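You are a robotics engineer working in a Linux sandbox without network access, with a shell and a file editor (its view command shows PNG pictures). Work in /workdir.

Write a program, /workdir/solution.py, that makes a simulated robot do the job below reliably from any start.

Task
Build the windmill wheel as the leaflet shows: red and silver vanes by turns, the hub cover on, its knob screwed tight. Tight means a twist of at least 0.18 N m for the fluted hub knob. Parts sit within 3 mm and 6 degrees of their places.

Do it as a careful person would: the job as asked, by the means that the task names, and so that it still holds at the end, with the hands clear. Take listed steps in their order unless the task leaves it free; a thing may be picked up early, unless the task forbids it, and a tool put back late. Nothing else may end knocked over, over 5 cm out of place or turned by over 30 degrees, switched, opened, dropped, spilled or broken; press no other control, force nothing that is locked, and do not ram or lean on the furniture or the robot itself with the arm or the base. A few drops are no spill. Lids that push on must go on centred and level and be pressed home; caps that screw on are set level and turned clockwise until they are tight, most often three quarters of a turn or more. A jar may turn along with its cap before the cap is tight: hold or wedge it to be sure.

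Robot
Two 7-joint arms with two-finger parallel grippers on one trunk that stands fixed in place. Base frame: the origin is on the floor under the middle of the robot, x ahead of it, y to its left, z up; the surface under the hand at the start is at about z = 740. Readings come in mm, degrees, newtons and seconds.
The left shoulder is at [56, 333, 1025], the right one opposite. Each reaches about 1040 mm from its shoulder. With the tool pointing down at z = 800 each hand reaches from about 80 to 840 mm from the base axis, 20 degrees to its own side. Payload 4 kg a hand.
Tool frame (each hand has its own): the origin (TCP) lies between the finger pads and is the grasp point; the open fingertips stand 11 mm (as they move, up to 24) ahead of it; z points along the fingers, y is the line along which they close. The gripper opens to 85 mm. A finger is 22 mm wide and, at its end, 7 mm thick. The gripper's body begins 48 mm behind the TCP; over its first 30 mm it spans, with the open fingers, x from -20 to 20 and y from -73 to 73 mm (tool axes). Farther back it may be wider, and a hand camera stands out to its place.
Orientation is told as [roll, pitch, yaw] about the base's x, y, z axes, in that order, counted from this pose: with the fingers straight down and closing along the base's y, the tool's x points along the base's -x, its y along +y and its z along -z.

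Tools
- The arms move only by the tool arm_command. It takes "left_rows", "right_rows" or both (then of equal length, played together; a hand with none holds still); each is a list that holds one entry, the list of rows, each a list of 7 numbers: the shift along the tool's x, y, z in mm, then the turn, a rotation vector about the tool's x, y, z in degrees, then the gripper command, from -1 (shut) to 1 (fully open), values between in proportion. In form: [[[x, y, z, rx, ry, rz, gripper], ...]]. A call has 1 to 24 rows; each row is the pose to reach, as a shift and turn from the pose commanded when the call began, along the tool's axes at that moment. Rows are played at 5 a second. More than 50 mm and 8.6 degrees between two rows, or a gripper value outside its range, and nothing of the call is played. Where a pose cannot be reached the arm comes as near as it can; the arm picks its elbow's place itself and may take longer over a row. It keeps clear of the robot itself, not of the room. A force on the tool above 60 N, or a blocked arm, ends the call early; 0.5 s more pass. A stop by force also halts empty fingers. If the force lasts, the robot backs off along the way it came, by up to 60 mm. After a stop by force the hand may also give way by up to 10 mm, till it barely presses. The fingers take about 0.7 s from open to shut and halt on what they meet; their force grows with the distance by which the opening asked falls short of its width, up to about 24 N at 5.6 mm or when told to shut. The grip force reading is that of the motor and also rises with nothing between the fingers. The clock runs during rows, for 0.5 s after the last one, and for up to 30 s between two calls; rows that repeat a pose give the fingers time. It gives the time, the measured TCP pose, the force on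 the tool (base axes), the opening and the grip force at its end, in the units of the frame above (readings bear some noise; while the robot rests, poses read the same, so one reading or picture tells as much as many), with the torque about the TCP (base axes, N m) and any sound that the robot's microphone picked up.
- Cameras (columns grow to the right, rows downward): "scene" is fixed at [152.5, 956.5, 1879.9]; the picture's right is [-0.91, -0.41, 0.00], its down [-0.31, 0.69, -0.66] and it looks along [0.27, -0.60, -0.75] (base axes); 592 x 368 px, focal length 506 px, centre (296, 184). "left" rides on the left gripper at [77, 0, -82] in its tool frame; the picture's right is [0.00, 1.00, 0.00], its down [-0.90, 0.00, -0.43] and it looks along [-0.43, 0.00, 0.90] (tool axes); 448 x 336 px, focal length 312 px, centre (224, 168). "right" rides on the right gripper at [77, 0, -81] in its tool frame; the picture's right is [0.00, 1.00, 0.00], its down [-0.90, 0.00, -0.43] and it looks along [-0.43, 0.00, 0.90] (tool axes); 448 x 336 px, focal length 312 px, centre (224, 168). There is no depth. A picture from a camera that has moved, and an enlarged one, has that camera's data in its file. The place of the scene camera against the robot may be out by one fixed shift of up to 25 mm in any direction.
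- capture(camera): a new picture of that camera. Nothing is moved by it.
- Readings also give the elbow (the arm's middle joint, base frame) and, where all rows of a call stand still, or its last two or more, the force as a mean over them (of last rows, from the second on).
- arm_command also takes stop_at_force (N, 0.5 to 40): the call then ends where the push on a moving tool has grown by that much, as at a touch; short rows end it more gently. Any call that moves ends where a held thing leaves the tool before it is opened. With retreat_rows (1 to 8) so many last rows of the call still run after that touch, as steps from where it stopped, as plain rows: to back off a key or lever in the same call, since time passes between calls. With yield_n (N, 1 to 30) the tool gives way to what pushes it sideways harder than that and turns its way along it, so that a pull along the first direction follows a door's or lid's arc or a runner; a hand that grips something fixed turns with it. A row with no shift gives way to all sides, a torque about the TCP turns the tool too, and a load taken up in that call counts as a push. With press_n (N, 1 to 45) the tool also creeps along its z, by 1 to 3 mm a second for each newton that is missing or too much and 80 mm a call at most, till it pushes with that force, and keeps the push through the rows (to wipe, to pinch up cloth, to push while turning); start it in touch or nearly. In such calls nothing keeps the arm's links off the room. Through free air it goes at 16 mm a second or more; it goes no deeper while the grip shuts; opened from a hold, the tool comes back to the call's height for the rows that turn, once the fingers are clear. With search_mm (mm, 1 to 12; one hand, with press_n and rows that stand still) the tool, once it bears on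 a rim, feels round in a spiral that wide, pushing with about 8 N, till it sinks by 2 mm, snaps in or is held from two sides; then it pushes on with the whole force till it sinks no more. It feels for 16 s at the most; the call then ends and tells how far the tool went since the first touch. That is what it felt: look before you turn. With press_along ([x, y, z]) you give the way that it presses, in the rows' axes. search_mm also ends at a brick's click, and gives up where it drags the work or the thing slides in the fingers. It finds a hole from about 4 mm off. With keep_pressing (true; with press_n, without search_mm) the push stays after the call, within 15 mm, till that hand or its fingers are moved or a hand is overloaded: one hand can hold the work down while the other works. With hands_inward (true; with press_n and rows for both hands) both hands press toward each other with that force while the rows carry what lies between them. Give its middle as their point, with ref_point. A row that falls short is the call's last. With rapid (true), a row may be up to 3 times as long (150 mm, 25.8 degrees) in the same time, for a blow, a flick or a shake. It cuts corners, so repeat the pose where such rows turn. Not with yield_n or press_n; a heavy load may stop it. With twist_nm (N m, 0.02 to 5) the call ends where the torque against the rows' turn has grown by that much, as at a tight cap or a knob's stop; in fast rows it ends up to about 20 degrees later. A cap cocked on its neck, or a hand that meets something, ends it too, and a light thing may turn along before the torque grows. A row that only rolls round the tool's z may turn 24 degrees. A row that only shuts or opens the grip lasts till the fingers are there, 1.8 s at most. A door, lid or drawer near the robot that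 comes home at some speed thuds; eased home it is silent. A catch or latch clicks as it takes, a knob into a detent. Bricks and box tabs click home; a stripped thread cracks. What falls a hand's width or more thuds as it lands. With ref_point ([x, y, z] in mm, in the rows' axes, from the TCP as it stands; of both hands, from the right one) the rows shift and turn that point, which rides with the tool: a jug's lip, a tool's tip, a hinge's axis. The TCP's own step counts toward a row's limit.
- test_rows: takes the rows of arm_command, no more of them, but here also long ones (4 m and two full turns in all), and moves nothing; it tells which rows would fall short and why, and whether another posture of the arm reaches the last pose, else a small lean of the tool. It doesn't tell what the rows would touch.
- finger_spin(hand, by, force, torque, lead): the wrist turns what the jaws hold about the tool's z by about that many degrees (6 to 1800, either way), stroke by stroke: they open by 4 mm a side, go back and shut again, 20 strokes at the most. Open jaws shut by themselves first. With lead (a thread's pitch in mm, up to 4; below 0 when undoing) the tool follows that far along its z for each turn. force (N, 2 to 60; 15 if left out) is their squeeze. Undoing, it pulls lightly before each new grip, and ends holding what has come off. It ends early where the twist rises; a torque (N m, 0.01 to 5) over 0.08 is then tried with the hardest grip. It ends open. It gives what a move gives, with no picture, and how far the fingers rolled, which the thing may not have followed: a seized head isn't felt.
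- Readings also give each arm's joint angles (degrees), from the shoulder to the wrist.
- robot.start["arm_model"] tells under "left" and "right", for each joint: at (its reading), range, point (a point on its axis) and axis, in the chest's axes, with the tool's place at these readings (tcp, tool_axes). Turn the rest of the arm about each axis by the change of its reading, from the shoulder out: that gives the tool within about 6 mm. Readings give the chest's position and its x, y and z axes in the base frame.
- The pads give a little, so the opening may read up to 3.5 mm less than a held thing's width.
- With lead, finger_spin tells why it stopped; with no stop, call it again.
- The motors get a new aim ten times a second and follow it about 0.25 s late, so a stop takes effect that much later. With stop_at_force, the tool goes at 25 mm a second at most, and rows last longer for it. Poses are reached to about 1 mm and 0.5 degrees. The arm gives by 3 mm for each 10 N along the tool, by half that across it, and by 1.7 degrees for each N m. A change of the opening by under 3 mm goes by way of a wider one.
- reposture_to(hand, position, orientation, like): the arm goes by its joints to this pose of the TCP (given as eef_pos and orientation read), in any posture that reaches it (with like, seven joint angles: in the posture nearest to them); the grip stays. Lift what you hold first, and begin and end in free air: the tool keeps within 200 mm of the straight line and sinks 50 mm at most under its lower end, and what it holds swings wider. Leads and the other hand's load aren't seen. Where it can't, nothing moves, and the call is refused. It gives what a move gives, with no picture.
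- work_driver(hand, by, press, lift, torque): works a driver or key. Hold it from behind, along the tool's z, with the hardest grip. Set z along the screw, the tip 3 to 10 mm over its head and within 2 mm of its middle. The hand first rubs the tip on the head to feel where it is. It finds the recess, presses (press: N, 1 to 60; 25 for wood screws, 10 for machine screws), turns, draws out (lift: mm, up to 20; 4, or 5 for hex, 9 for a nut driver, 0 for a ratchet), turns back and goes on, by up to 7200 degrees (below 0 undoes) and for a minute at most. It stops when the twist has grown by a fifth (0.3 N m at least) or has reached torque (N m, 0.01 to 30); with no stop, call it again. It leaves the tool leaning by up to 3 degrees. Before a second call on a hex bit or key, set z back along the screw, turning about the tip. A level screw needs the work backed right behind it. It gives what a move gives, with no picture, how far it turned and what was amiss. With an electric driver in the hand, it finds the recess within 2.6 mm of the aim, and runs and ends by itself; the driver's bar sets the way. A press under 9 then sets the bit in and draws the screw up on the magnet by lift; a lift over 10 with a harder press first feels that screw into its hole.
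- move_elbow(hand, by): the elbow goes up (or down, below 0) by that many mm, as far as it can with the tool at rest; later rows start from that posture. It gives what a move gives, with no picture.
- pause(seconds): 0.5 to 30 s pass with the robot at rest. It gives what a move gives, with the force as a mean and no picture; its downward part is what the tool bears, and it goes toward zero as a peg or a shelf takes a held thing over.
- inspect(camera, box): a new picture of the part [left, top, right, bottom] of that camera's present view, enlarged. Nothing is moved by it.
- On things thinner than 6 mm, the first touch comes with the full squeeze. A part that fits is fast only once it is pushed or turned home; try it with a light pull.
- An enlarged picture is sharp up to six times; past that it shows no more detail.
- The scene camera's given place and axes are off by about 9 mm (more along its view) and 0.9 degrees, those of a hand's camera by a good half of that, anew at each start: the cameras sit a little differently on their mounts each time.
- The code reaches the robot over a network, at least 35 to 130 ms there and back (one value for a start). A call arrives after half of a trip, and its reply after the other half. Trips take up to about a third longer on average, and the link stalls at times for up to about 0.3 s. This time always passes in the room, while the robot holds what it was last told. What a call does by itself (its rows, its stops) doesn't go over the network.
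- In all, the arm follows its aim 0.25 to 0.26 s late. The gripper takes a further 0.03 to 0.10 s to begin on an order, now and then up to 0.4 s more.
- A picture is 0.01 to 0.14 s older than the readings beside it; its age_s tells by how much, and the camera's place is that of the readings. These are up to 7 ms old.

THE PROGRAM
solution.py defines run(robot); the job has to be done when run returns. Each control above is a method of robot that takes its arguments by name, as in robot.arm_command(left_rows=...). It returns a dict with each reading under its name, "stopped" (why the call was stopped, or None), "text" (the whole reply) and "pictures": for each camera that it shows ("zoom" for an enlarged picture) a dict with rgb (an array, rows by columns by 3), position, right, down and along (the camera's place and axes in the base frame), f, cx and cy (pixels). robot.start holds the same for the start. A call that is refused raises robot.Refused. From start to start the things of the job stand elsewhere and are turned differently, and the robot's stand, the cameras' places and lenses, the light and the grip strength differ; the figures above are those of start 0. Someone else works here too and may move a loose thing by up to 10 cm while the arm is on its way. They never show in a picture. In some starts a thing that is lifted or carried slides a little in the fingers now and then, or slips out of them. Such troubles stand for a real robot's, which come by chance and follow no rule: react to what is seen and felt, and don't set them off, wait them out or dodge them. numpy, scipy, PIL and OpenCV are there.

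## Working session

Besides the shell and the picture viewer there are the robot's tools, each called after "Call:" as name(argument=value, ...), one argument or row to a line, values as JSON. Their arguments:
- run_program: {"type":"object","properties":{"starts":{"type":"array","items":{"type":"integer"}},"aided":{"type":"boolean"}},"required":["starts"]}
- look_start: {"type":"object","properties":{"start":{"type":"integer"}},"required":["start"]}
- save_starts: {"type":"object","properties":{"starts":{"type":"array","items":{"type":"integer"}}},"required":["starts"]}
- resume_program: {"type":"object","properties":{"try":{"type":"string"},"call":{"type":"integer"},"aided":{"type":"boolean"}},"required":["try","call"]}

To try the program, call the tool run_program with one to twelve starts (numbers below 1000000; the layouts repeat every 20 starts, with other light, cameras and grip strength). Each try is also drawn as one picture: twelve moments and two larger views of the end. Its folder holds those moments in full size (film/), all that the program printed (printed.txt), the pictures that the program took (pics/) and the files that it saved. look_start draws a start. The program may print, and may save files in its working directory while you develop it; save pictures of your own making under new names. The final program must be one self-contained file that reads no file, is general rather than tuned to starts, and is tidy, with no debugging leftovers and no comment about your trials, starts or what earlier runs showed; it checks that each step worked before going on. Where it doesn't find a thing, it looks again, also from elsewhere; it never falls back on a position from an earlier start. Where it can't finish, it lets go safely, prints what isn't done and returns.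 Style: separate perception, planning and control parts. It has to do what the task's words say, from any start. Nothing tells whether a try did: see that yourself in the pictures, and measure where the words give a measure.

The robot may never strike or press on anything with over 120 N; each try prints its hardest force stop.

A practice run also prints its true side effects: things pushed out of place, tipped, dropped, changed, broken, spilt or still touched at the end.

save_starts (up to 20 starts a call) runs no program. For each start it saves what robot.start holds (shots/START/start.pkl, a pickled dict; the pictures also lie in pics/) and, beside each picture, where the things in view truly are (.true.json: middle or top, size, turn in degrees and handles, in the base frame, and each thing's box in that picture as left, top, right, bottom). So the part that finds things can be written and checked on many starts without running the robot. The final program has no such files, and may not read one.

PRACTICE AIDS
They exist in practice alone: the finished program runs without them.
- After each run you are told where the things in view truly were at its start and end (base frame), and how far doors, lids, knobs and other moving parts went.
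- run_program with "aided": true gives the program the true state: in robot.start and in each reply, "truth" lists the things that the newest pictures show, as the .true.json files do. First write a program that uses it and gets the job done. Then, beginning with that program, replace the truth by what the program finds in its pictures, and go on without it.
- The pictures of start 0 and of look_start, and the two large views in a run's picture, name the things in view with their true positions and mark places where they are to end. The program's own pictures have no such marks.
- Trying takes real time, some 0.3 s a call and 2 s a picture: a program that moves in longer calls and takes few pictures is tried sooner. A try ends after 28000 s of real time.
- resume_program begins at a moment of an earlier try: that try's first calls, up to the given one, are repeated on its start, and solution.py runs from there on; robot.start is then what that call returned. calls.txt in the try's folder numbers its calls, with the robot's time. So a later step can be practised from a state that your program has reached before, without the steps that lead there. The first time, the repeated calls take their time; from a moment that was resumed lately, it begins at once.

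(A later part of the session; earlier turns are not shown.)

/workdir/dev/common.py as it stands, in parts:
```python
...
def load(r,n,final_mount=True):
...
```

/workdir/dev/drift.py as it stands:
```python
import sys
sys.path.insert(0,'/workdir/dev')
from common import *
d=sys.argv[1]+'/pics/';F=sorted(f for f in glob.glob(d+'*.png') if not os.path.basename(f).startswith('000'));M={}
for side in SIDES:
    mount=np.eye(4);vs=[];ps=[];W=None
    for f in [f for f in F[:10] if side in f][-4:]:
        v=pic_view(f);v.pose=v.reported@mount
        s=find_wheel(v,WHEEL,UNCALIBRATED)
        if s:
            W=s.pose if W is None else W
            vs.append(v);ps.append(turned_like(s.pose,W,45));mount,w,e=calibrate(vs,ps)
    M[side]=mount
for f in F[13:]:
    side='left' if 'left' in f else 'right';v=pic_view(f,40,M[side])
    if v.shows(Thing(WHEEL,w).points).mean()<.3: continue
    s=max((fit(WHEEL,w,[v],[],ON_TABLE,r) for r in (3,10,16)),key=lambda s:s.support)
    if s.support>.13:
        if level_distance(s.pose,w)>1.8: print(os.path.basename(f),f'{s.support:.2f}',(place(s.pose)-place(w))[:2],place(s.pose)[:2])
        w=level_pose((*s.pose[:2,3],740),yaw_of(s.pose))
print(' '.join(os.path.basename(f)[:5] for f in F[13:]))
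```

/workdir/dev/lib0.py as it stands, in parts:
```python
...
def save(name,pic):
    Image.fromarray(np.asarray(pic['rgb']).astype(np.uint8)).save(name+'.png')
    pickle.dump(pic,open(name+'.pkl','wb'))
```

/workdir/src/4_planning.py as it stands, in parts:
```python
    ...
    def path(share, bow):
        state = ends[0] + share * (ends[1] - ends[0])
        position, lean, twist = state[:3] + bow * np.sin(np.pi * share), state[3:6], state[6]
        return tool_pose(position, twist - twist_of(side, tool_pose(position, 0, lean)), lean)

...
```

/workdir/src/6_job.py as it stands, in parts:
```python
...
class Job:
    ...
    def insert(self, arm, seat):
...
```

Call:
run_program(
  starts=[4001,4002,4003,4004,4005,4006,4007,4008,4009,4010],
)

```text
start 4001: the program ran to its end; ended at 739 s after 347 calls; force stops 0; side effects: none; picture: runs/039_start4001/film.png
truly, at the start (base frame, mm): windmill wheel frame middle [565.0, 91.0, 771.0], turned 91.0 degrees; silver windmill vane middle [456.0, 558.0, 756.0], turned -47.0 degrees; red windmill vane middle [430.0, 273.0, 752.0], turned -1.0 degrees; silver windmill vane middle [417.0, 435.0, 756.0], turned 0.0 degrees; red windmill vane middle [361.0, -26.0, 752.0], turned 0.0 degrees; silver windmill vane middle [609.0, 553.0, 756.0], turned -77.0 degrees; red windmill vane middle [564.0, 435.0, 756.0], turned 0.0 degrees; silver windmill vane middle [443.0, -329.0, 756.0], turned -171.0 degrees; red windmill vane middle [461.0, -238.0, 756.0], turned -4.0 degrees; windmill hub cover middle [616.0, -238.0, 754.0], turned -4.0 degrees; fluted hub knob middle [613.0, 325.0, 756.0], turned -110.0 degrees; windmill vane tray middle [495.0, 435.0, 747.0], turned -90.0 degrees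; windmill parts tray middle [539.0, -243.0, 747.0], turned -94.0 degrees
truly, at the end (base frame, mm): windmill wheel frame middle [556.0, 92.0, 771.0], turned 89.0 degrees; silver windmill vane middle [646.0, 91.0, 760.0], turned -1.0 degrees; red windmill vane middle [493.0, 157.0, 760.0], turned 134.0 degrees; silver windmill vane middle [558.0, 182.0, 760.0], turned 88.0 degrees; red windmill vane middle [621.0, 155.0, 760.0], turned 44.0 degrees; silver windmill vane middle [554.0, 2.0, 760.0], turned -91.0 degrees; red windmill vane middle [491.0, 30.0, 760.0], turned -136.0 degrees; silver windmill vane middle [466.0, 94.0, 760.0], turned 179.0 degrees; red windmill vane middle [618.0, 27.0, 760.0], turned -46.0 degrees; windmill hub cover middle [556.0, 92.0, 782.0], turned 19.0 degrees; fluted hub knob middle [556.0, 92.0, 804.0], turned -166.0 degrees; windmill vane tray middle [495.0, 435.0, 747.0], turned -90.0 degrees; windmill parts tray middle [539.0, -243.0, 747.0], turned -94.0 degrees
Setback: the silver vane has left the left hand
Setback: the red vane does not lie where it was seen before
The windmill wheel is built and its knob is tight.

start 4002: the program ran to its end; ended at 798 s after 348 calls; force stops 0; side effects: none; picture: runs/039_start4002/film.png
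truly, at the start (base frame, mm): windmill wheel frame middle [597.0, 33.0, 771.0], turned -176.0 degrees; silver windmill vane middle [455.0, 491.0, 754.0], turned 107.0 degrees; red windmill vane middle [545.0, 255.0, 756.0], turned 4.0 degrees; silver windmill vane middle [539.0, 339.0, 756.0], turned 4.0 degrees; red windmill vane middle [531.0, -212.0, 756.0], turned 1.0 degrees; silver windmill vane middle [562.0, 470.0, 756.0], turned -98.0 degrees; red windmill vane middle [686.0, 348.0, 756.0], turned 4.0 degrees; silver windmill vane middle [525.0, -455.0, 754.0], turned -69.0 degrees; red windmill vane middle [532.0, -296.0, 756.0], turned 1.0 degrees; windmill hub cover middle [681.0, -270.0, 754.0], turned -180.0 degrees; fluted hub knob middle [687.0, 232.0, 756.0], turned 114.0 degrees; windmill parts tray middle [611.0, -294.0, 747.0], turned -89.0 degrees; windmill vane tray middle [617.0, 344.0, 747.0], turned -86.0 degrees
truly, at the end (base frame, mm): windmill wheel frame middle [593.0, 25.0, 771.0], turned -175.0 degrees; silver windmill vane middle [504.0, 15.0, 760.0], turned -174.0 degrees; red windmill vane middle [650.0, 94.0, 760.0], turned 51.0 degrees; silver windmill vane middle [682.0, 33.0, 760.0], turned 5.0 degrees; red windmill vane middle [524.0, 81.0, 760.0], turned 141.0 degrees; silver windmill vane middle [602.0, -65.0, 760.0], turned -85.0 degrees; red windmill vane middle [536.0, -45.0, 760.0], turned -129.0 degrees; silver windmill vane middle [585.0, 114.0, 760.0], turned 95.0 degrees; red windmill vane middle [662.0, -33.0, 760.0], turned -40.0 degrees; windmill hub cover middle [593.0, 24.0, 782.0], turned -160.0 degrees; fluted hub knob middle [593.0, 25.0, 804.0], turned 58.0 degrees; windmill vane tray middle [616.0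, 344.0, 747.0], turned -86.0 degrees; windmill parts tray middle [611.0, -294.0, 747.0], turned -89.0 degrees
The windmill wheel is built and its knob is tight.

start 4003: the program ran to its end; ended at 755 s after 369 calls; force stops 0; side effects: none; picture: runs/039_start4003/film.png
truly, at the start (base frame, mm): windmill wheel frame middle [664.0, -94.0, 771.0], turned -174.0 degrees; silver windmill vane middle [569.0, 422.0, 756.0], turned -111.0 degrees; red windmill vane middle [450.0, 189.0, 756.0], turned 40.0 degrees; silver windmill vane middle [536.0, 295.0, 756.0], turned -7.0 degrees; red windmill vane middle [530.0, -303.0, 756.0], turned 2.0 degrees; silver windmill vane middle [697.0, 374.0, 756.0], turned -6.0 degrees; red windmill vane middle [682.0, 278.0, 756.0], turned -7.0 degrees; silver windmill vane middle [510.0, -531.0, 756.0], turned 85.0 degrees; red windmill vane middle [533.0, -387.0, 756.0], turned 2.0 degrees; windmill hub cover middle [690.0, -422.0, 754.0], turned 82.0 degrees; fluted hub knob middle [679.0, 162.0, 756.0], turned -93.0 degrees; windmill parts tray middle [611.0, -385.0, 747.0], turned -88.0 degrees; windmill vane tray middle [614.0, 286.0, 747.0], turned -97.0 degrees; windmill leaflet middle [925.0, 57.0, 873.0], turned -89.0 degrees
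truly, at the end (base frame, mm): windmill wheel frame middle [658.0, -104.0, 771.0], turned -179.0 degrees; silver windmill vane middle [748.0, -103.0, 760.0], turned 1.0 degrees; red windmill vane middle [721.0, -40.0, 760.0], turned 46.0 degrees; silver windmill vane middle [568.0, -107.0, 760.0], turned -178.0 degrees; red windmill vane middle [596.0, -169.0, 760.0], turned -133.0 degrees; silver windmill vane middle [657.0, -14.0, 760.0], turned 91.0 degrees; red windmill vane middle [723.0, -166.0, 760.0], turned -44.0 degrees; silver windmill vane middle [660.0, -194.0, 760.0], turned -89.0 degrees; red windmill vane middle [593.0, -42.0, 760.0], turned 137.0 degrees; windmill hub cover middle [658.0, -104.0, 782.0], turned 111.0 degrees; fluted hub knob middle [658.0, -104.0, 804.0], turned -167.0 degrees; windmill parts tray middle [611.0, -385.0, 747.0], turned -88.0 degrees; windmill vane tray middle [617.0, 285.0, 747.0], turned -98.0 degrees
The windmill wheel is built and its knob is tight.

start 4004: the program ran to its end; ended at 818 s after 390 calls; force stops 0; side effects: none; picture: runs/039_start4004/film.png
truly, at the start (base frame, mm): windmill wheel frame middle [579.0, 61.0, 771.0], turned -16.0 degrees; silver windmill vane middle [529.0, 535.0, 756.0], turned 92.0 degrees; red windmill vane middle [526.0, 332.0, 756.0], turned -6.0 degrees; silver windmill vane middle [535.0, 415.0, 756.0], turned -6.0 degrees; red windmill vane middle [585.0, -157.0, 756.0], turned 3.0 degrees; silver windmill vane middle [691.0, 482.0, 756.0], turned -6.0 degrees; red windmill vane middle [682.0, 399.0, 756.0], turned -6.0 degrees; silver windmill vane middle [536.0, -363.0, 756.0], turned 8.0 degrees; red windmill vane middle [524.0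, -280.0, 756.0], turned 8.0 degrees; windmill hub cover middle [687.0, -280.0, 754.0], turned 132.0 degrees; fluted hub knob middle [644.0, 311.0, 756.0], turned -117.0 degrees; windmill vane tray middle [613.0, 407.0, 747.0], turned -96.0 degrees; windmill parts tray middle [602.0, -269.0, 747.0], turned -82.0 degrees
truly, at the end (base frame, mm): windmill wheel frame middle [676.0, 55.0, 771.0], turned -18.0 degrees; silver windmill vane middle [648.0, -31.0, 760.0], turned -108.0 degrees; red windmill vane middle [596.0, 13.0, 760.0], turned -153.0 degrees; silver windmill vane middle [703.0, 140.0, 760.0], turned 73.0 degrees; red windmill vane middle [755.0, 96.0, 760.0], turned 27.0 degrees; silver windmill vane middle [761.0, 28.0, 760.0], turned -17.0 degrees; red windmill vane middle [634.0, 134.0, 760.0], turned 118.0 degrees; silver windmill vane middle [590.0, 82.0, 760.0], turned 162.0 degrees; red windmill vane middle [717.0, -25.0, 760.0], turned -63.0 degrees; windmill hub cover middle [676.0, 55.0, 782.0], turned 144.0 degrees; fluted hub knob middle [676.0, 55.0, 804.0], turned 174.0 degrees; windmill vane tray middle [613.0, 407.0, 747.0], turned -96.0 degrees; windmill parts tray middle [602.0, -269.0, 747.0], turned -82.0 degrees
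Setback: the silver vane cannot be brought over its seat
Setback: the wheel frame is not seen where it was
Setback: the red vane cannot be brought over its seat
The windmill wheel is built and its knob is tight.

start 4005: the program ran to its end; ended at 751 s after 330 calls; force stops 0; side effects: none; picture: runs/039_start4005/film.png
truly, at the start (base frame, mm): windmill wheel frame middle [609.0, -26.0, 771.0], turned 105.0 degrees; silver windmill vane middle [520.0, 482.0, 752.0], turned 138.0 degrees; red windmill vane middle [590.0, 206.0, 756.0], turned 7.0 degrees; silver windmill vane middle [580.0, 289.0, 756.0], turned 7.0 degrees; red windmill vane middle [606.0, -273.0, 756.0], turned -14.0 degrees; silver windmill vane middle [716.0, 389.0, 756.0], turned 7.0 degrees; red windmill vane middle [726.0, 306.0, 756.0], turned 7.0 degrees; silver windmill vane middle [544.0, -478.0, 756.0], turned 56.0 degrees; red windmill vane middle [586.0, -354.0, 756.0], turned -14.0 degrees; windmill hub cover middle [744.0, -363.0, 754.0], turned 65.0 degrees; fluted hub knob middle [699.0, 191.0, 756.0], turned 124.0 degrees; windmill vane tray middle [658.0, 298.0, 747.0], turned -83.0 degrees; windmill parts tray middle [662.0, -373.0, 747.0], turned -104.0 degrees
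truly, at the end (base frame, mm): windmill wheel frame middle [615.0, -37.0, 771.0], turned 98.0 degrees; silver windmill vane middle [526.0, -50.0, 760.0], turned -172.0 degrees; red windmill vane middle [561.0, -109.0, 760.0], turned -127.0 degrees; silver windmill vane middle [602.0, 52.0, 760.0], turned 98.0 degrees; red windmill vane middle [687.0, -91.0, 760.0], turned -36.0 degrees; silver windmill vane middle [627.0, -126.0, 760.0], turned -82.0 degrees; red windmill vane middle [669.0, 35.0, 760.0], turned 53.0 degrees; silver windmill vane middle [704.0, -25.0, 760.0], turned 8.0 degrees; red windmill vane middle [543.0, 17.0, 760.0], turned 143.0 degrees; windmill hub cover middle [615.0, -38.0, 782.0], turned 104.0 degrees; fluted hub knob middle [615.0, -37.0, 804.0], turned 67.0 degrees; windmill parts tray middle [662.0, -373.0, 747.0], turned -104.0 degrees; windmill vane tray middle [658.0, 298.0, 747.0], turned -83.0 degrees
The windmill wheel is built and its knob is tight.

start 4006: the program ran to its end; ended at 767 s after 340 calls; force stops 0; side effects: none; picture: runs/039_start4006/film.png
truly, at the start (base frame, mm): windmill wheel frame middle [603.0, 10.0, 771.0], turned -88.0 degrees; silver windmill vane middle [552.0, 464.0, 756.0], turned 2.0 degrees; red windmill vane middle [557.0, 297.0, 756.0], turned 2.0 degrees; silver windmill vane middle [554.0, 381.0, 756.0], turned 2.0 degrees; red windmill vane middle [459.0, -208.0, 756.0], turned 171.0 degrees; silver windmill vane middle [698.0, 469.0, 756.0], turned 2.0 degrees; red windmill vane middle [708.0, 352.0, 756.0], turned -58.0 degrees; silver windmill vane middle [502.0, -413.0, 756.0], turned -4.0 degrees; red windmill vane middle [509.0, -329.0,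 756.0], turned -4.0 degrees; windmill hub cover middle [668.0, -297.0, 754.0], turned -156.0 degrees; fluted hub knob middle [566.0, 190.0, 752.0], turned 75.0 degrees; windmill vane tray middle [632.0, 383.0, 747.0], turned -88.0 degrees; windmill parts tray middle [587.0, -335.0, 747.0], turned -94.0 degrees
truly, at the end (base frame, mm): windmill wheel frame middle [601.0, 3.0, 771.0], turned -92.0 degrees; silver windmill vane middle [597.0, -87.0, 760.0], turned -92.0 degrees; red windmill vane middle [662.0, -63.0, 760.0], turned -47.0 degrees; silver windmill vane middle [511.0, 7.0, 760.0], turned 177.0 degrees; red windmill vane middle [535.0, -58.0, 760.0], turned -138.0 degrees; silver windmill vane middle [691.0, -1.0, 760.0], turned -2.0 degrees; red windmill vane middle [667.0, 64.0, 760.0], turned 43.0 degrees; silver windmill vane middle [604.0, 93.0, 760.0], turned 88.0 degrees; red windmill vane middle [540.0, 69.0, 760.0], turned 132.0 degrees; windmill hub cover middle [601.0, 3.0, 782.0], turned -149.0 degrees; fluted hub knob middle [601.0, 3.0, 804.0], turned 54.0 degrees; windmill parts tray middle [587.0, -335.0, 747.0], turned -94.0 degrees; windmill vane tray middle [632.0, 383.0, 747.0], turned -88.0 degrees
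Setback: the silver vane does not lie where it was seen before
The windmill wheel is built and its knob is tight.

start 4007: the program ran to its end; ended at 782 s after 337 calls; force stops 0; side effects: none; picture: runs/039_start4007/film.png
truly, at the start (base frame, mm): windmill wheel frame middle [588.0, 35.0, 771.0], turned 101.0 degrees; silver windmill vane middle [530.0, 476.0, 756.0], turned 60.0 degrees; red windmill vane middle [539.0, 244.0, 756.0], turned 6.0 degrees; silver windmill vane middle [517.0, 335.0, 756.0], turned 0.0 degrees; red windmill vane middle [500.0, -182.0, 756.0], turned 0.0 degrees; silver windmill vane middle [664.0, 419.0, 756.0], turned 0.0 degrees; red windmill vane middle [664.0, 335.0, 756.0], turned 0.0 degrees; silver windmill vane middle [558.0, -392.0, 756.0], turned 70.0 degrees; red windmill vane middle [500.0, -266.0, 756.0], turned 0.0 degrees; windmill hub cover middle [664.0, -224.0, 754.0], turned 80.0 degrees; fluted hub knob middle [797.0, 237.0, 752.0], turned 89.0 degrees; windmill vane tray middle [595.0, 335.0, 747.0], turned -90.0 degrees; windmill parts tray middle [578.0, -266.0, 747.0], turned -90.0 degrees
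truly, at the end (base frame, mm): windmill wheel frame middle [581.0, 17.0, 771.0], turned 99.0 degrees; silver windmill vane middle [492.0, 3.0, 760.0], turned -171.0 degrees; red windmill vane middle [528.0, -56.0, 760.0], turned -126.0 degrees; silver windmill vane middle [670.0, 30.0, 760.0], turned 8.0 degrees; red windmill vane middle [654.0, -37.0, 760.0], turned -36.0 degrees; silver windmill vane middle [595.0, -72.0, 760.0], turned -81.0 degrees; red windmill vane middle [635.0, 89.0, 760.0], turned 53.0 degrees; silver windmill vane middle [568.0, 106.0, 760.0], turned 99.0 degrees; red windmill vane middle [508.0, 69.0, 760.0], turned 145.0 degrees; windmill hub cover middle [581.0, 16.0, 782.0], turned 104.0 degrees; fluted hub knob middle [581.0, 17.0, 804.0], turned 22.0 degrees; windmill vane tray middle [595.0, 335.0, 747.0], turned -90.0 degrees; windmill parts tray middle [578.0, -266.0, 747.0], turned -90.0 degrees
The windmill wheel is built and its knob is tight.

start 4008: the program ran to its end; ended at 815 s after 339 calls; force stops 0; side effects: none; picture: runs/039_start4008/film.png
truly, at the start (base frame, mm): windmill wheel frame middle [512.0, -32.0, 771.0], turned 1.0 degrees; silver windmill vane middle [475.0, 417.0, 756.0], turned -103.0 degrees; red windmill vane middle [461.0, 177.0, 756.0], turned 118.0 degrees; silver windmill vane middle [477.0, 290.0, 756.0], turned 2.0 degrees; red windmill vane middle [467.0, -254.0, 756.0], turned 170.0 degrees; silver windmill vane middle [609.0, 447.0, 754.0], turned 2.0 degrees; red windmill vane middle [624.0, 294.0, 756.0], turned 2.0 degrees; silver windmill vane middle [393.0, -462.0, 756.0], turned 34.0 degrees; red windmill vane middle [467.0, -345.0, 756.0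], turned -6.0 degrees; windmill hub cover middle [599.0, -316.0, 754.0], turned -6.0 degrees; fluted hub knob middle [730.0, 227.0, 752.0], turned 103.0 degrees; windmill vane tray middle [556.0, 292.0, 747.0], turned -88.0 degrees; windmill parts tray middle [544.0, -353.0, 747.0], turned -96.0 degrees; windmill leaflet middle [869.0, -137.0, 873.0], turned -78.0 degrees
truly, at the end (base frame, mm): windmill wheel frame middle [509.0, -40.0, 771.0], turned -1.0 degrees; silver windmill vane middle [419.0, -38.0, 760.0], turned 179.0 degrees; red windmill vane middle [570.0, -105.0, 760.0], turned -47.0 degrees; silver windmill vane middle [598.0, -43.0, 760.0], turned -2.0 degrees; red windmill vane middle [573.0, 22.0, 760.0], turned 43.0 degrees; silver windmill vane middle [507.0, -130.0, 760.0], turned -91.0 degrees; red windmill vane middle [444.0, -102.0, 760.0], turned -136.0 degrees; silver windmill vane middle [510.0, 50.0, 760.0], turned 89.0 degrees; red windmill vane middle [446.0, 25.0, 760.0], turned 134.0 degrees; windmill hub cover middle [508.0, -40.0, 782.0], turned 5.0 degrees; fluted hub knob middle [508.0, -40.0, 804.0], turned 10.0 degrees; windmill parts tray middle [544.0, -353.0, 747.0], turned -96.0 degrees; windmill vane tray middle [556.0, 292.0, 747.0], turned -88.0 degrees
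Setback: the red vane does not lie where it was seen before
The windmill wheel is built and its knob is tight.

start 4009: the program ran to its end; ended at 752 s after 331 calls; force stops 0; side effects: none; picture: runs/039_start4009/film.png
truly, at the start (base frame, mm): windmill wheel frame middle [662.0, -32.0, 771.0], turned -92.0 degrees; silver windmill vane middle [534.0, 365.0, 756.0], turned -47.0 degrees; red windmill vane middle [590.0, 177.0, 756.0], turned 11.0 degrees; silver windmill vane middle [574.0, 259.0, 756.0], turned 11.0 degrees; red windmill vane middle [575.0, -283.0, 756.0], turned 11.0 degrees; silver windmill vane middle [737.0, 411.0, 756.0], turned -100.0 degrees; red windmill vane middle [718.0, 287.0, 756.0], turned 11.0 degrees; silver windmill vane middle [607.0, -447.0, 756.0], turned 11.0 degrees; red windmill vane middle [591.0, -365.0, 756.0], turned 11.0 degrees; windmill hub cover middle [749.0, -329.0, 754.0], turned 113.0 degrees; fluted hub knob middle [690.0, 210.0, 756.0], turned -131.0 degrees; windmill vane tray middle [651.0, 274.0, 747.0], turned -79.0 degrees; windmill parts tray middle [668.0, -350.0, 747.0], turned -79.0 degrees
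truly, at the end (base frame, mm): windmill wheel frame middle [664.0, -48.0, 771.0], turned -94.0 degrees; silver windmill vane middle [574.0, -42.0, 760.0], turned 176.0 degrees; red windmill vane middle [732.0, 10.0, 760.0], turned 41.0 degrees; silver windmill vane middle [753.0, -55.0, 760.0], turned -5.0 degrees; red windmill vane middle [722.0, -116.0, 760.0], turned -49.0 degrees; silver windmill vane middle [670.0, 41.0, 760.0], turned 86.0 degrees; red windmill vane middle [596.0, -107.0, 760.0], turned -139.0 degrees; silver windmill vane middle [657.0, -138.0, 760.0], turned -94.0 degrees; red windmill vane middle [604.0, 19.0, 760.0], turned 132.0 degrees; windmill hub cover middle [664.0, -48.0, 782.0], turned 121.0 degrees; fluted hub knob middle [664.0, -48.0, 804.0], turned 141.0 degrees; windmill parts tray middle [668.0, -350.0, 747.0], turned -79.0 degrees; windmill vane tray middle [651.0, 274.0, 747.0], turned -79.0 degrees
The windmill wheel is built and its knob is tight.

start 4010: the program ran to its end; ended at 770 s after 347 calls; force stops 0; side effects: none; picture: runs/039_start4010/film.png
truly, at the start (base frame, mm): windmill wheel frame middle [535.0, -43.0, 771.0], turned -91.0 degrees; silver windmill vane middle [449.0, 365.0, 756.0], turned -61.0 degrees; red windmill vane middle [477.0, 167.0, 756.0], turned 5.0 degrees; silver windmill vane middle [469.0, 251.0, 756.0], turned 5.0 degrees; red windmill vane middle [466.0, -255.0, 756.0], turned -1.0 degrees; silver windmill vane middle [587.0, 396.0, 756.0], turned -72.0 degrees; red windmill vane middle [616.0, 264.0, 756.0], turned 5.0 degrees; silver windmill vane middle [559.0, -453.0, 756.0], turned 70.0 degrees; red windmill vane middle [465.0, -338.0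, 756.0], turned -1.0 degrees; windmill hub cover middle [597.0, -307.0, 754.0], turned 0.0 degrees; fluted hub knob middle [665.0, 185.0, 756.0], turned -34.0 degrees; windmill parts tray middle [543.0, -339.0, 747.0], turned -91.0 degrees; windmill vane tray middle [547.0, 258.0, 747.0], turned -85.0 degrees; windmill leaflet middle [831.0, 73.0, 873.0], turned -89.0 degrees
truly, at the end (base frame, mm): windmill wheel frame middle [528.0, -45.0, 771.0], turned -92.0 degrees; silver windmill vane middle [526.0, -135.0, 760.0], turned -91.0 degrees; red windmill vane middle [463.0, -107.0, 760.0], turned -137.0 degrees; silver windmill vane middle [618.0, -47.0, 760.0], turned -1.0 degrees; red windmill vane middle [467.0, 21.0, 760.0], turned 133.0 degrees; silver windmill vane middle [439.0, -42.0, 760.0], turned 178.0 degrees; red windmill vane middle [590.0, -110.0, 760.0], turned -46.0 degrees; silver windmill vane middle [531.0, 45.0, 760.0], turned 88.0 degrees; red windmill vane middle [594.0, 17.0, 760.0], turned 43.0 degrees; windmill hub cover middle [529.0, -45.0, 782.0], turned 20.0 degrees; fluted hub knob middle [528.0, -45.0, 804.0], turned -83.0 degrees; windmill parts tray middle [543.0, -339.0, 747.0], turned -91.0 degrees; windmill vane tray middle [547.0, 258.0, 747.0], turned -85.0 degrees
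Setback: the silver vane has left the left hand
Setback: the silver vane does not lie where it was seen before
The windmill wheel is built and its knob is tight.
```

```bash
cd /workdir && ls runs/039_start4004 && cat runs/039_start4004/printed.txt | head -50; python dev/drift.py runs/039_start4004 2>&1 | tail -60; diff <(cat solution.py) <(cat solution.py) && wc -l solution.py && grep -n "open(\|pickle\|hook" solution.py | head
```

```text
calls.txt
film
film.png
pics
printed.txt
solution.py
Setback: the silver vane cannot be brought over its seat
Setback: the wheel frame is not seen where it was
Setback: the red vane cannot be brought over its seat
The windmill wheel is built and its knob is tight.
044_r 047_r 049_r 060_r 072_l 074_l 085_l 091_l 094_l 099_r 101_r 110_r 119_r 124_l 126_l 135_l 143_l 145_l 147_l 156_l 160_l 168_l 170_l 172_l 182_l 190_l 192_l 194_l 203_l 212_l 214_l 216_l 225_l 233_l 236_l 238_l 246_l 254_l 256_l 258_l 267_l 275_l 277_l 287_l 295_l 298_l 301_r 303_r 312_r 319_r 322_l 324_l 333_l 340_l 342_l 345_l 349_l 433_l 435_l
2072 solution.py
```

View /workdir/runs/039_start4004/film.png

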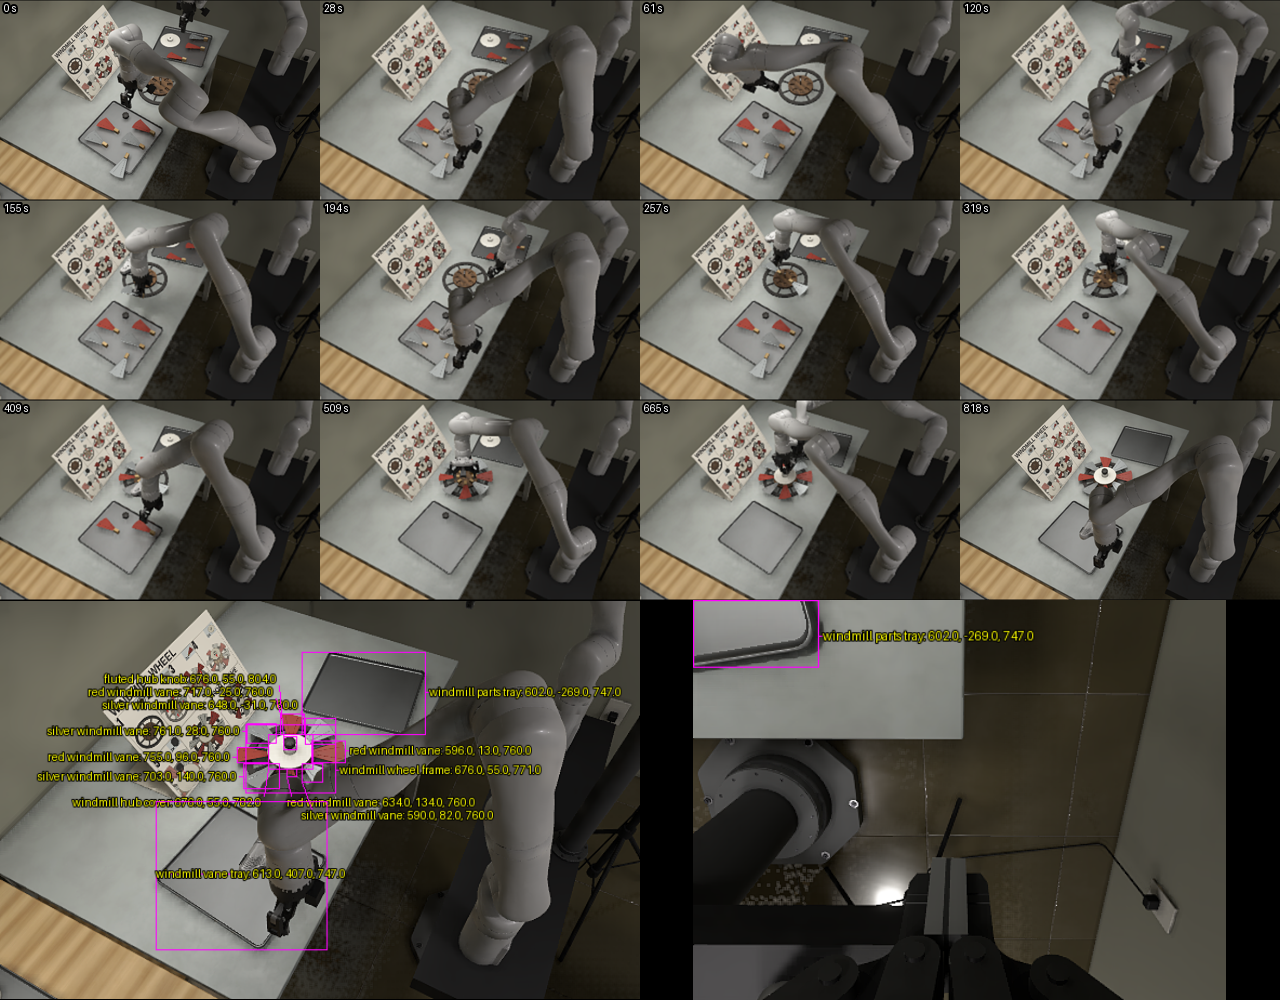

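```bash
cd /workdir && cut -c1-260 runs/039_start4004/calls.txt | sed -n 1,125p; ls runs/039_start4004/pics | head -80; cat dev/drift.py
```

```text
1 5.2 s arm_command
2 6.5 s arm_command
3 8.6 s move_elbow
4 12.0 s arm_command
5 12.0 s capture
6 14.1 s arm_command
7 14.1 s capture
8 16.4 s arm_command
9 16.5 s capture
10 19.8 s arm_command
11 19.9 s capture
12 23.6 s arm_command
13 23.7 s capture
14 27.8 s arm_command
15 31.6 s arm_command
16 31.7 s capture
17 34.0 s arm_command
18 34.0 s capture
19 37.4 s arm_command
20 37.4 s capture
21 41.2 s arm_command
22 41.3 s capture
23 47.2 s arm_command
24 47.3 s capture
25 53.4 s arm_command
26 57.1 s arm_command
27 57.1 s capture
28 61.1 s arm_command
29 61.1 s capture
30 64.6 s arm_command
31 64.7 s capture
32 69.9 s arm_command
33 71.9 s arm_command
34 71.9 s capture
35 103.7 s arm_command
36 103.7 s capture
37 105.5 s arm_command
38 105.5 s capture
39 107.0 s arm_command
40 109.1 s arm_command
41 110.3 s arm_command
42 112.5 s arm_command
43 114.2 s arm_command
44 119.5 s arm_command
45 120.3 s arm_command
46 121.4 s arm_command
47 121.5 s capture
48 123.4 s arm_command
49 129.2 s arm_command
50 129.9 s arm_command
51 134.0 s arm_command
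52 135.0 s arm_command
53 137.1 s arm_command
54 143.3 s arm_command
55 146.5 s arm_command
56 146.6 s capture
57 148.4 s arm_command
58 148.4 s capture
59 149.9 s arm_command
60 151.8 s arm_command
61 152.8 s arm_command
62 155.2 s arm_command
63 156.9 s arm_command
64 162.2 s arm_command
65 163.8 s arm_command
66 165.0 s arm_command
67 165.0 s capture
68 170.8 s arm_command
69 171.8 s arm_command
70 173.9 s arm_command
71 177.8 s arm_command
72 177.8 s capture
73 183.6 s arm_command
74 183.6 s capture
75 188.9 s arm_command
76 194.2 s arm_command
77 195.6 s arm_command
78 195.6 s capture
79 197.7 s arm_command
80 197.7 s capture
81 199.2 s arm_command
82 201.2 s arm_command
83 202.4 s arm_command
84 204.8 s arm_command
85 206.6 s arm_command
86 208.0 s arm_command
87 209.1 s arm_command
88 209.2 s capture
89 210.4 s arm_command
90 213.8 s arm_command
91 215.4 s arm_command
92 218.1 s arm_command
93 219.1 s arm_command
94 221.0 s arm_command
95 222.2 s arm_command
96 222.2 s capture
97 228.6 s arm_command
98 229.9 s arm_command
99 232.3 s arm_command
100 232.4 s capture
101 234.1 s arm_command
102 234.2 s capture
103 235.6 s arm_command
104 237.5 s arm_command
105 238.7 s arm_command
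106 241.0 s arm_command
107 242.8 s arm_command
108 246.3 s arm_command
109 247.4 s arm_command
110 247.4 s capture
111 248.7 s arm_command
112 252.0 s arm_command
113 253.8 s arm_command
114 255.0 s arm_command
115 256.9 s arm_command
116 257.9 s arm_command
117 258.0 s capture
118 261.7 s arm_command
119 261.7 s capture
120 263.7 s arm_command
121 263.8 s capture
122 265.2 s arm_command
123 267.4 s arm_command
124 268.5 s arm_command
125 270.9 s arm_command
000_left.json
000_left.png
000_right.json
000_right.png
000_scene.json
000_scene.png
007_left.json
007_left.png
009_left.json
009_left.png
011_left.json
011_left.png
014_left.json
014_left.png
016_left.json
016_left.png
020_right.json
020_right.png
023_right.json
023_right.png
025_right.json
025_right.png
028_right.json
028_right.png
031_right.json
031_right.png
035_left.json
035_left.png
038_left.json
038_left.png
040_left.json
040_left.png
044_right.json
044_right.png
047_right.json
047_right.png
049_right.json
049_right.png
060_right.json
060_right.png
072_left.json
072_left.png
074_left.json
074_left.png
085_left.json
085_left.png
091_left.json
091_left.png
094_left.json
094_left.png
099_right.json
099_right.png
101_right.json
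101_right.png
110_right.json
110_right.png
119_right.json
119_right.png
124_left.json
124_left.png
126_left.json
126_left.png
135_left.json
135_left.png
143_left.json
143_left.png
145_left.json
145_left.png
147_left.json
147_left.png
156_left.json
156_left.png
160_left.json
160_left.png
168_left.json
168_left.png
170_left.json
170_left.png
172_left.json
172_left.png
import sys
sys.path.insert(0,'/workdir/dev')
from common import *
d=sys.argv[1]+'/pics/';F=sorted(f for f in glob.glob(d+'*.png') if not os.path.basename(f).startswith('000'));M={}
for side in SIDES:
    mount=np.eye(4);vs=[];ps=[];W=None
    for f in [f for f in F[:10] if side in f][-4:]:
        v=pic_view(f);v.pose=v.reported@mount
        s=find_wheel(v,WHEEL,UNCALIBRATED)
        if s:
            W=s.pose if W is None else W
            vs.append(v);ps.append(turned_like(s.pose,W,45));mount,w,e=calibrate(vs,ps)
    M[side]=mount
for f in F[13:]:
    side='left' if 'left' in f else 'right';v=pic_view(f,40,M[side])
    if v.shows(Thing(WHEEL,w).points).mean()<.3: continue
    s=max((fit(WHEEL,w,[v],[],ON_TABLE,r) for r in (3,10,16)),key=lambda s:s.support)
    if s.support>.13:
        if level_distance(s.pose,w)>1.8: print(os.path.basename(f),f'{s.support:.2f}',(place(s.pose)-place(w))[:2],place(s.pose)[:2])
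        w=level_pose((*s.pose[:2,3],740),yaw_of(s.pose))
print(' '.join(os.path.basename(f)[:5] for f in F[13:]))
```

```bash
cd /workdir && python - <<'E'
from PIL import Image,ImageDraw
import json
d='runs/039_start4004/pics/'
fs=['035_left','038_left','040_left','044_right','047_right','049_right','060_right','072_left','074_left','085_left','091_left','094_left']
W=Image.new('RGB',(448*4,336*3))
for i,f in enumerate(fs):
    im=Image.open(d+f+'.png').convert('RGB');j=json.load(open(d+f+'.json'))
    ImageDraw.Draw(im).text((4,4),f+' '+str([round(x) for x in j.get('position',[0,0,0])]),fill='yellow')
    W.paste(im,(448*(i%4),336*(i//4)))
W.save('/tmp/m4004.png')
E
ls runs/039_start4004/film
```

```text
00_0s.png
01_28s.png
02_61s.png
03_120s.png
04_155s.png
05_194s.png
06_257s.png
07_319s.png
08_409s.png
09_509s.png
10_665s.png
11_818s.png
```

View /tmp/m4004.png

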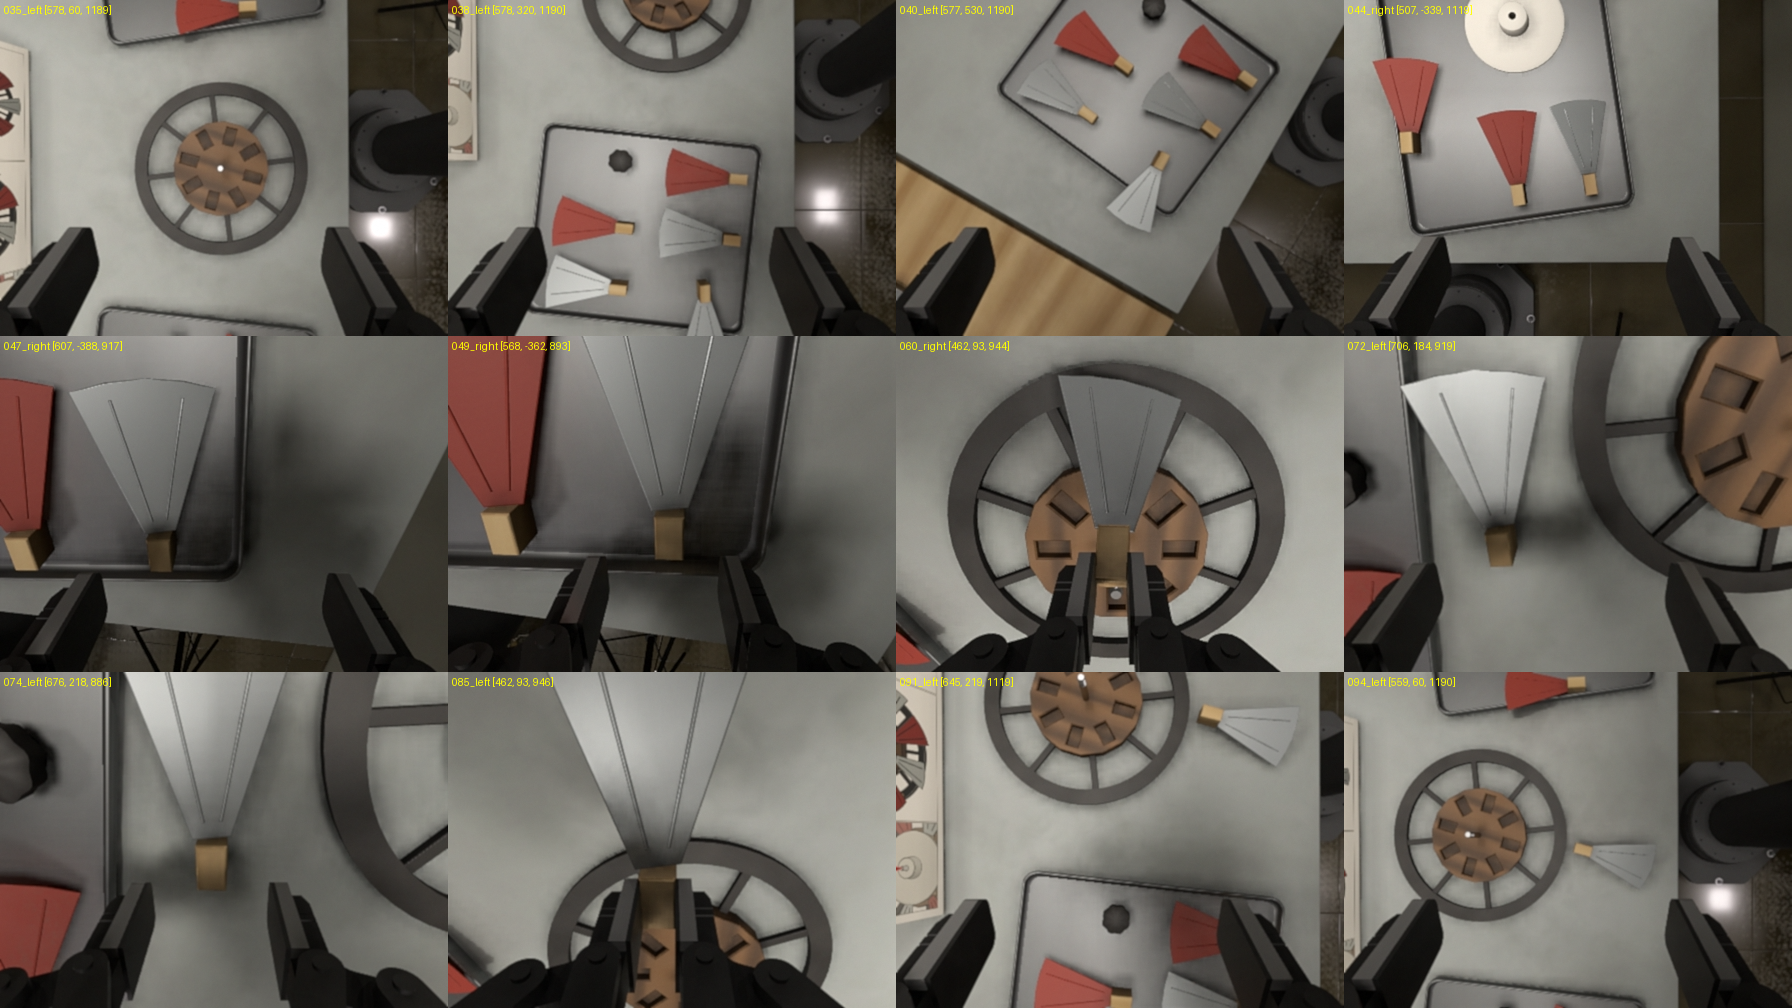

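```bash
cd /workdir && cat > /tmp/w4004.py <<'E'
import sys
sys.path.insert(0,'/workdir/dev')
from common import *
from PIL import Image,ImageDraw
import json
d='runs/039_start4004/pics/'
fs=['060_right','072_left','074_left','085_left']
W=Image.new('RGB',(448*4,336+368))
for i,f in enumerate(fs):
    im=Image.open(d+f+'.png').convert('RGB');j=json.load(open(d+f+'.json'));D=ImageDraw.Draw(im)
    for c,col in (((579,57),'lime'),((676,55),'cyan')):
        for a in np.linspace(0,2*np.pi,120):
            p=np.array([c[0]+120*np.cos(a),c[1]+120*np.sin(a),752])-j['position']
            z=p@j['along']
            if z>10:
                u=j['cx']+j['f']*(p@j['right'])/z;v=j['cy']+j['f']*(p@j['down'])/z
                D.ellipse([u-1,v-1,u+1,v+1],fill=col)
    D.text((4,4),f,fill='yellow');W.paste(im,(448*i,0))
for i,f in enumerate(['03_120s','04_155s','05_194s']):
    W.paste(Image.open('runs/039_start4004/film/'+f+'.png').convert('RGB').resize((592,368)),(592*i,336))
W.save('/tmp/m4004b.png')
E
python /tmp/w4004.py
```

```text
(no output)
```

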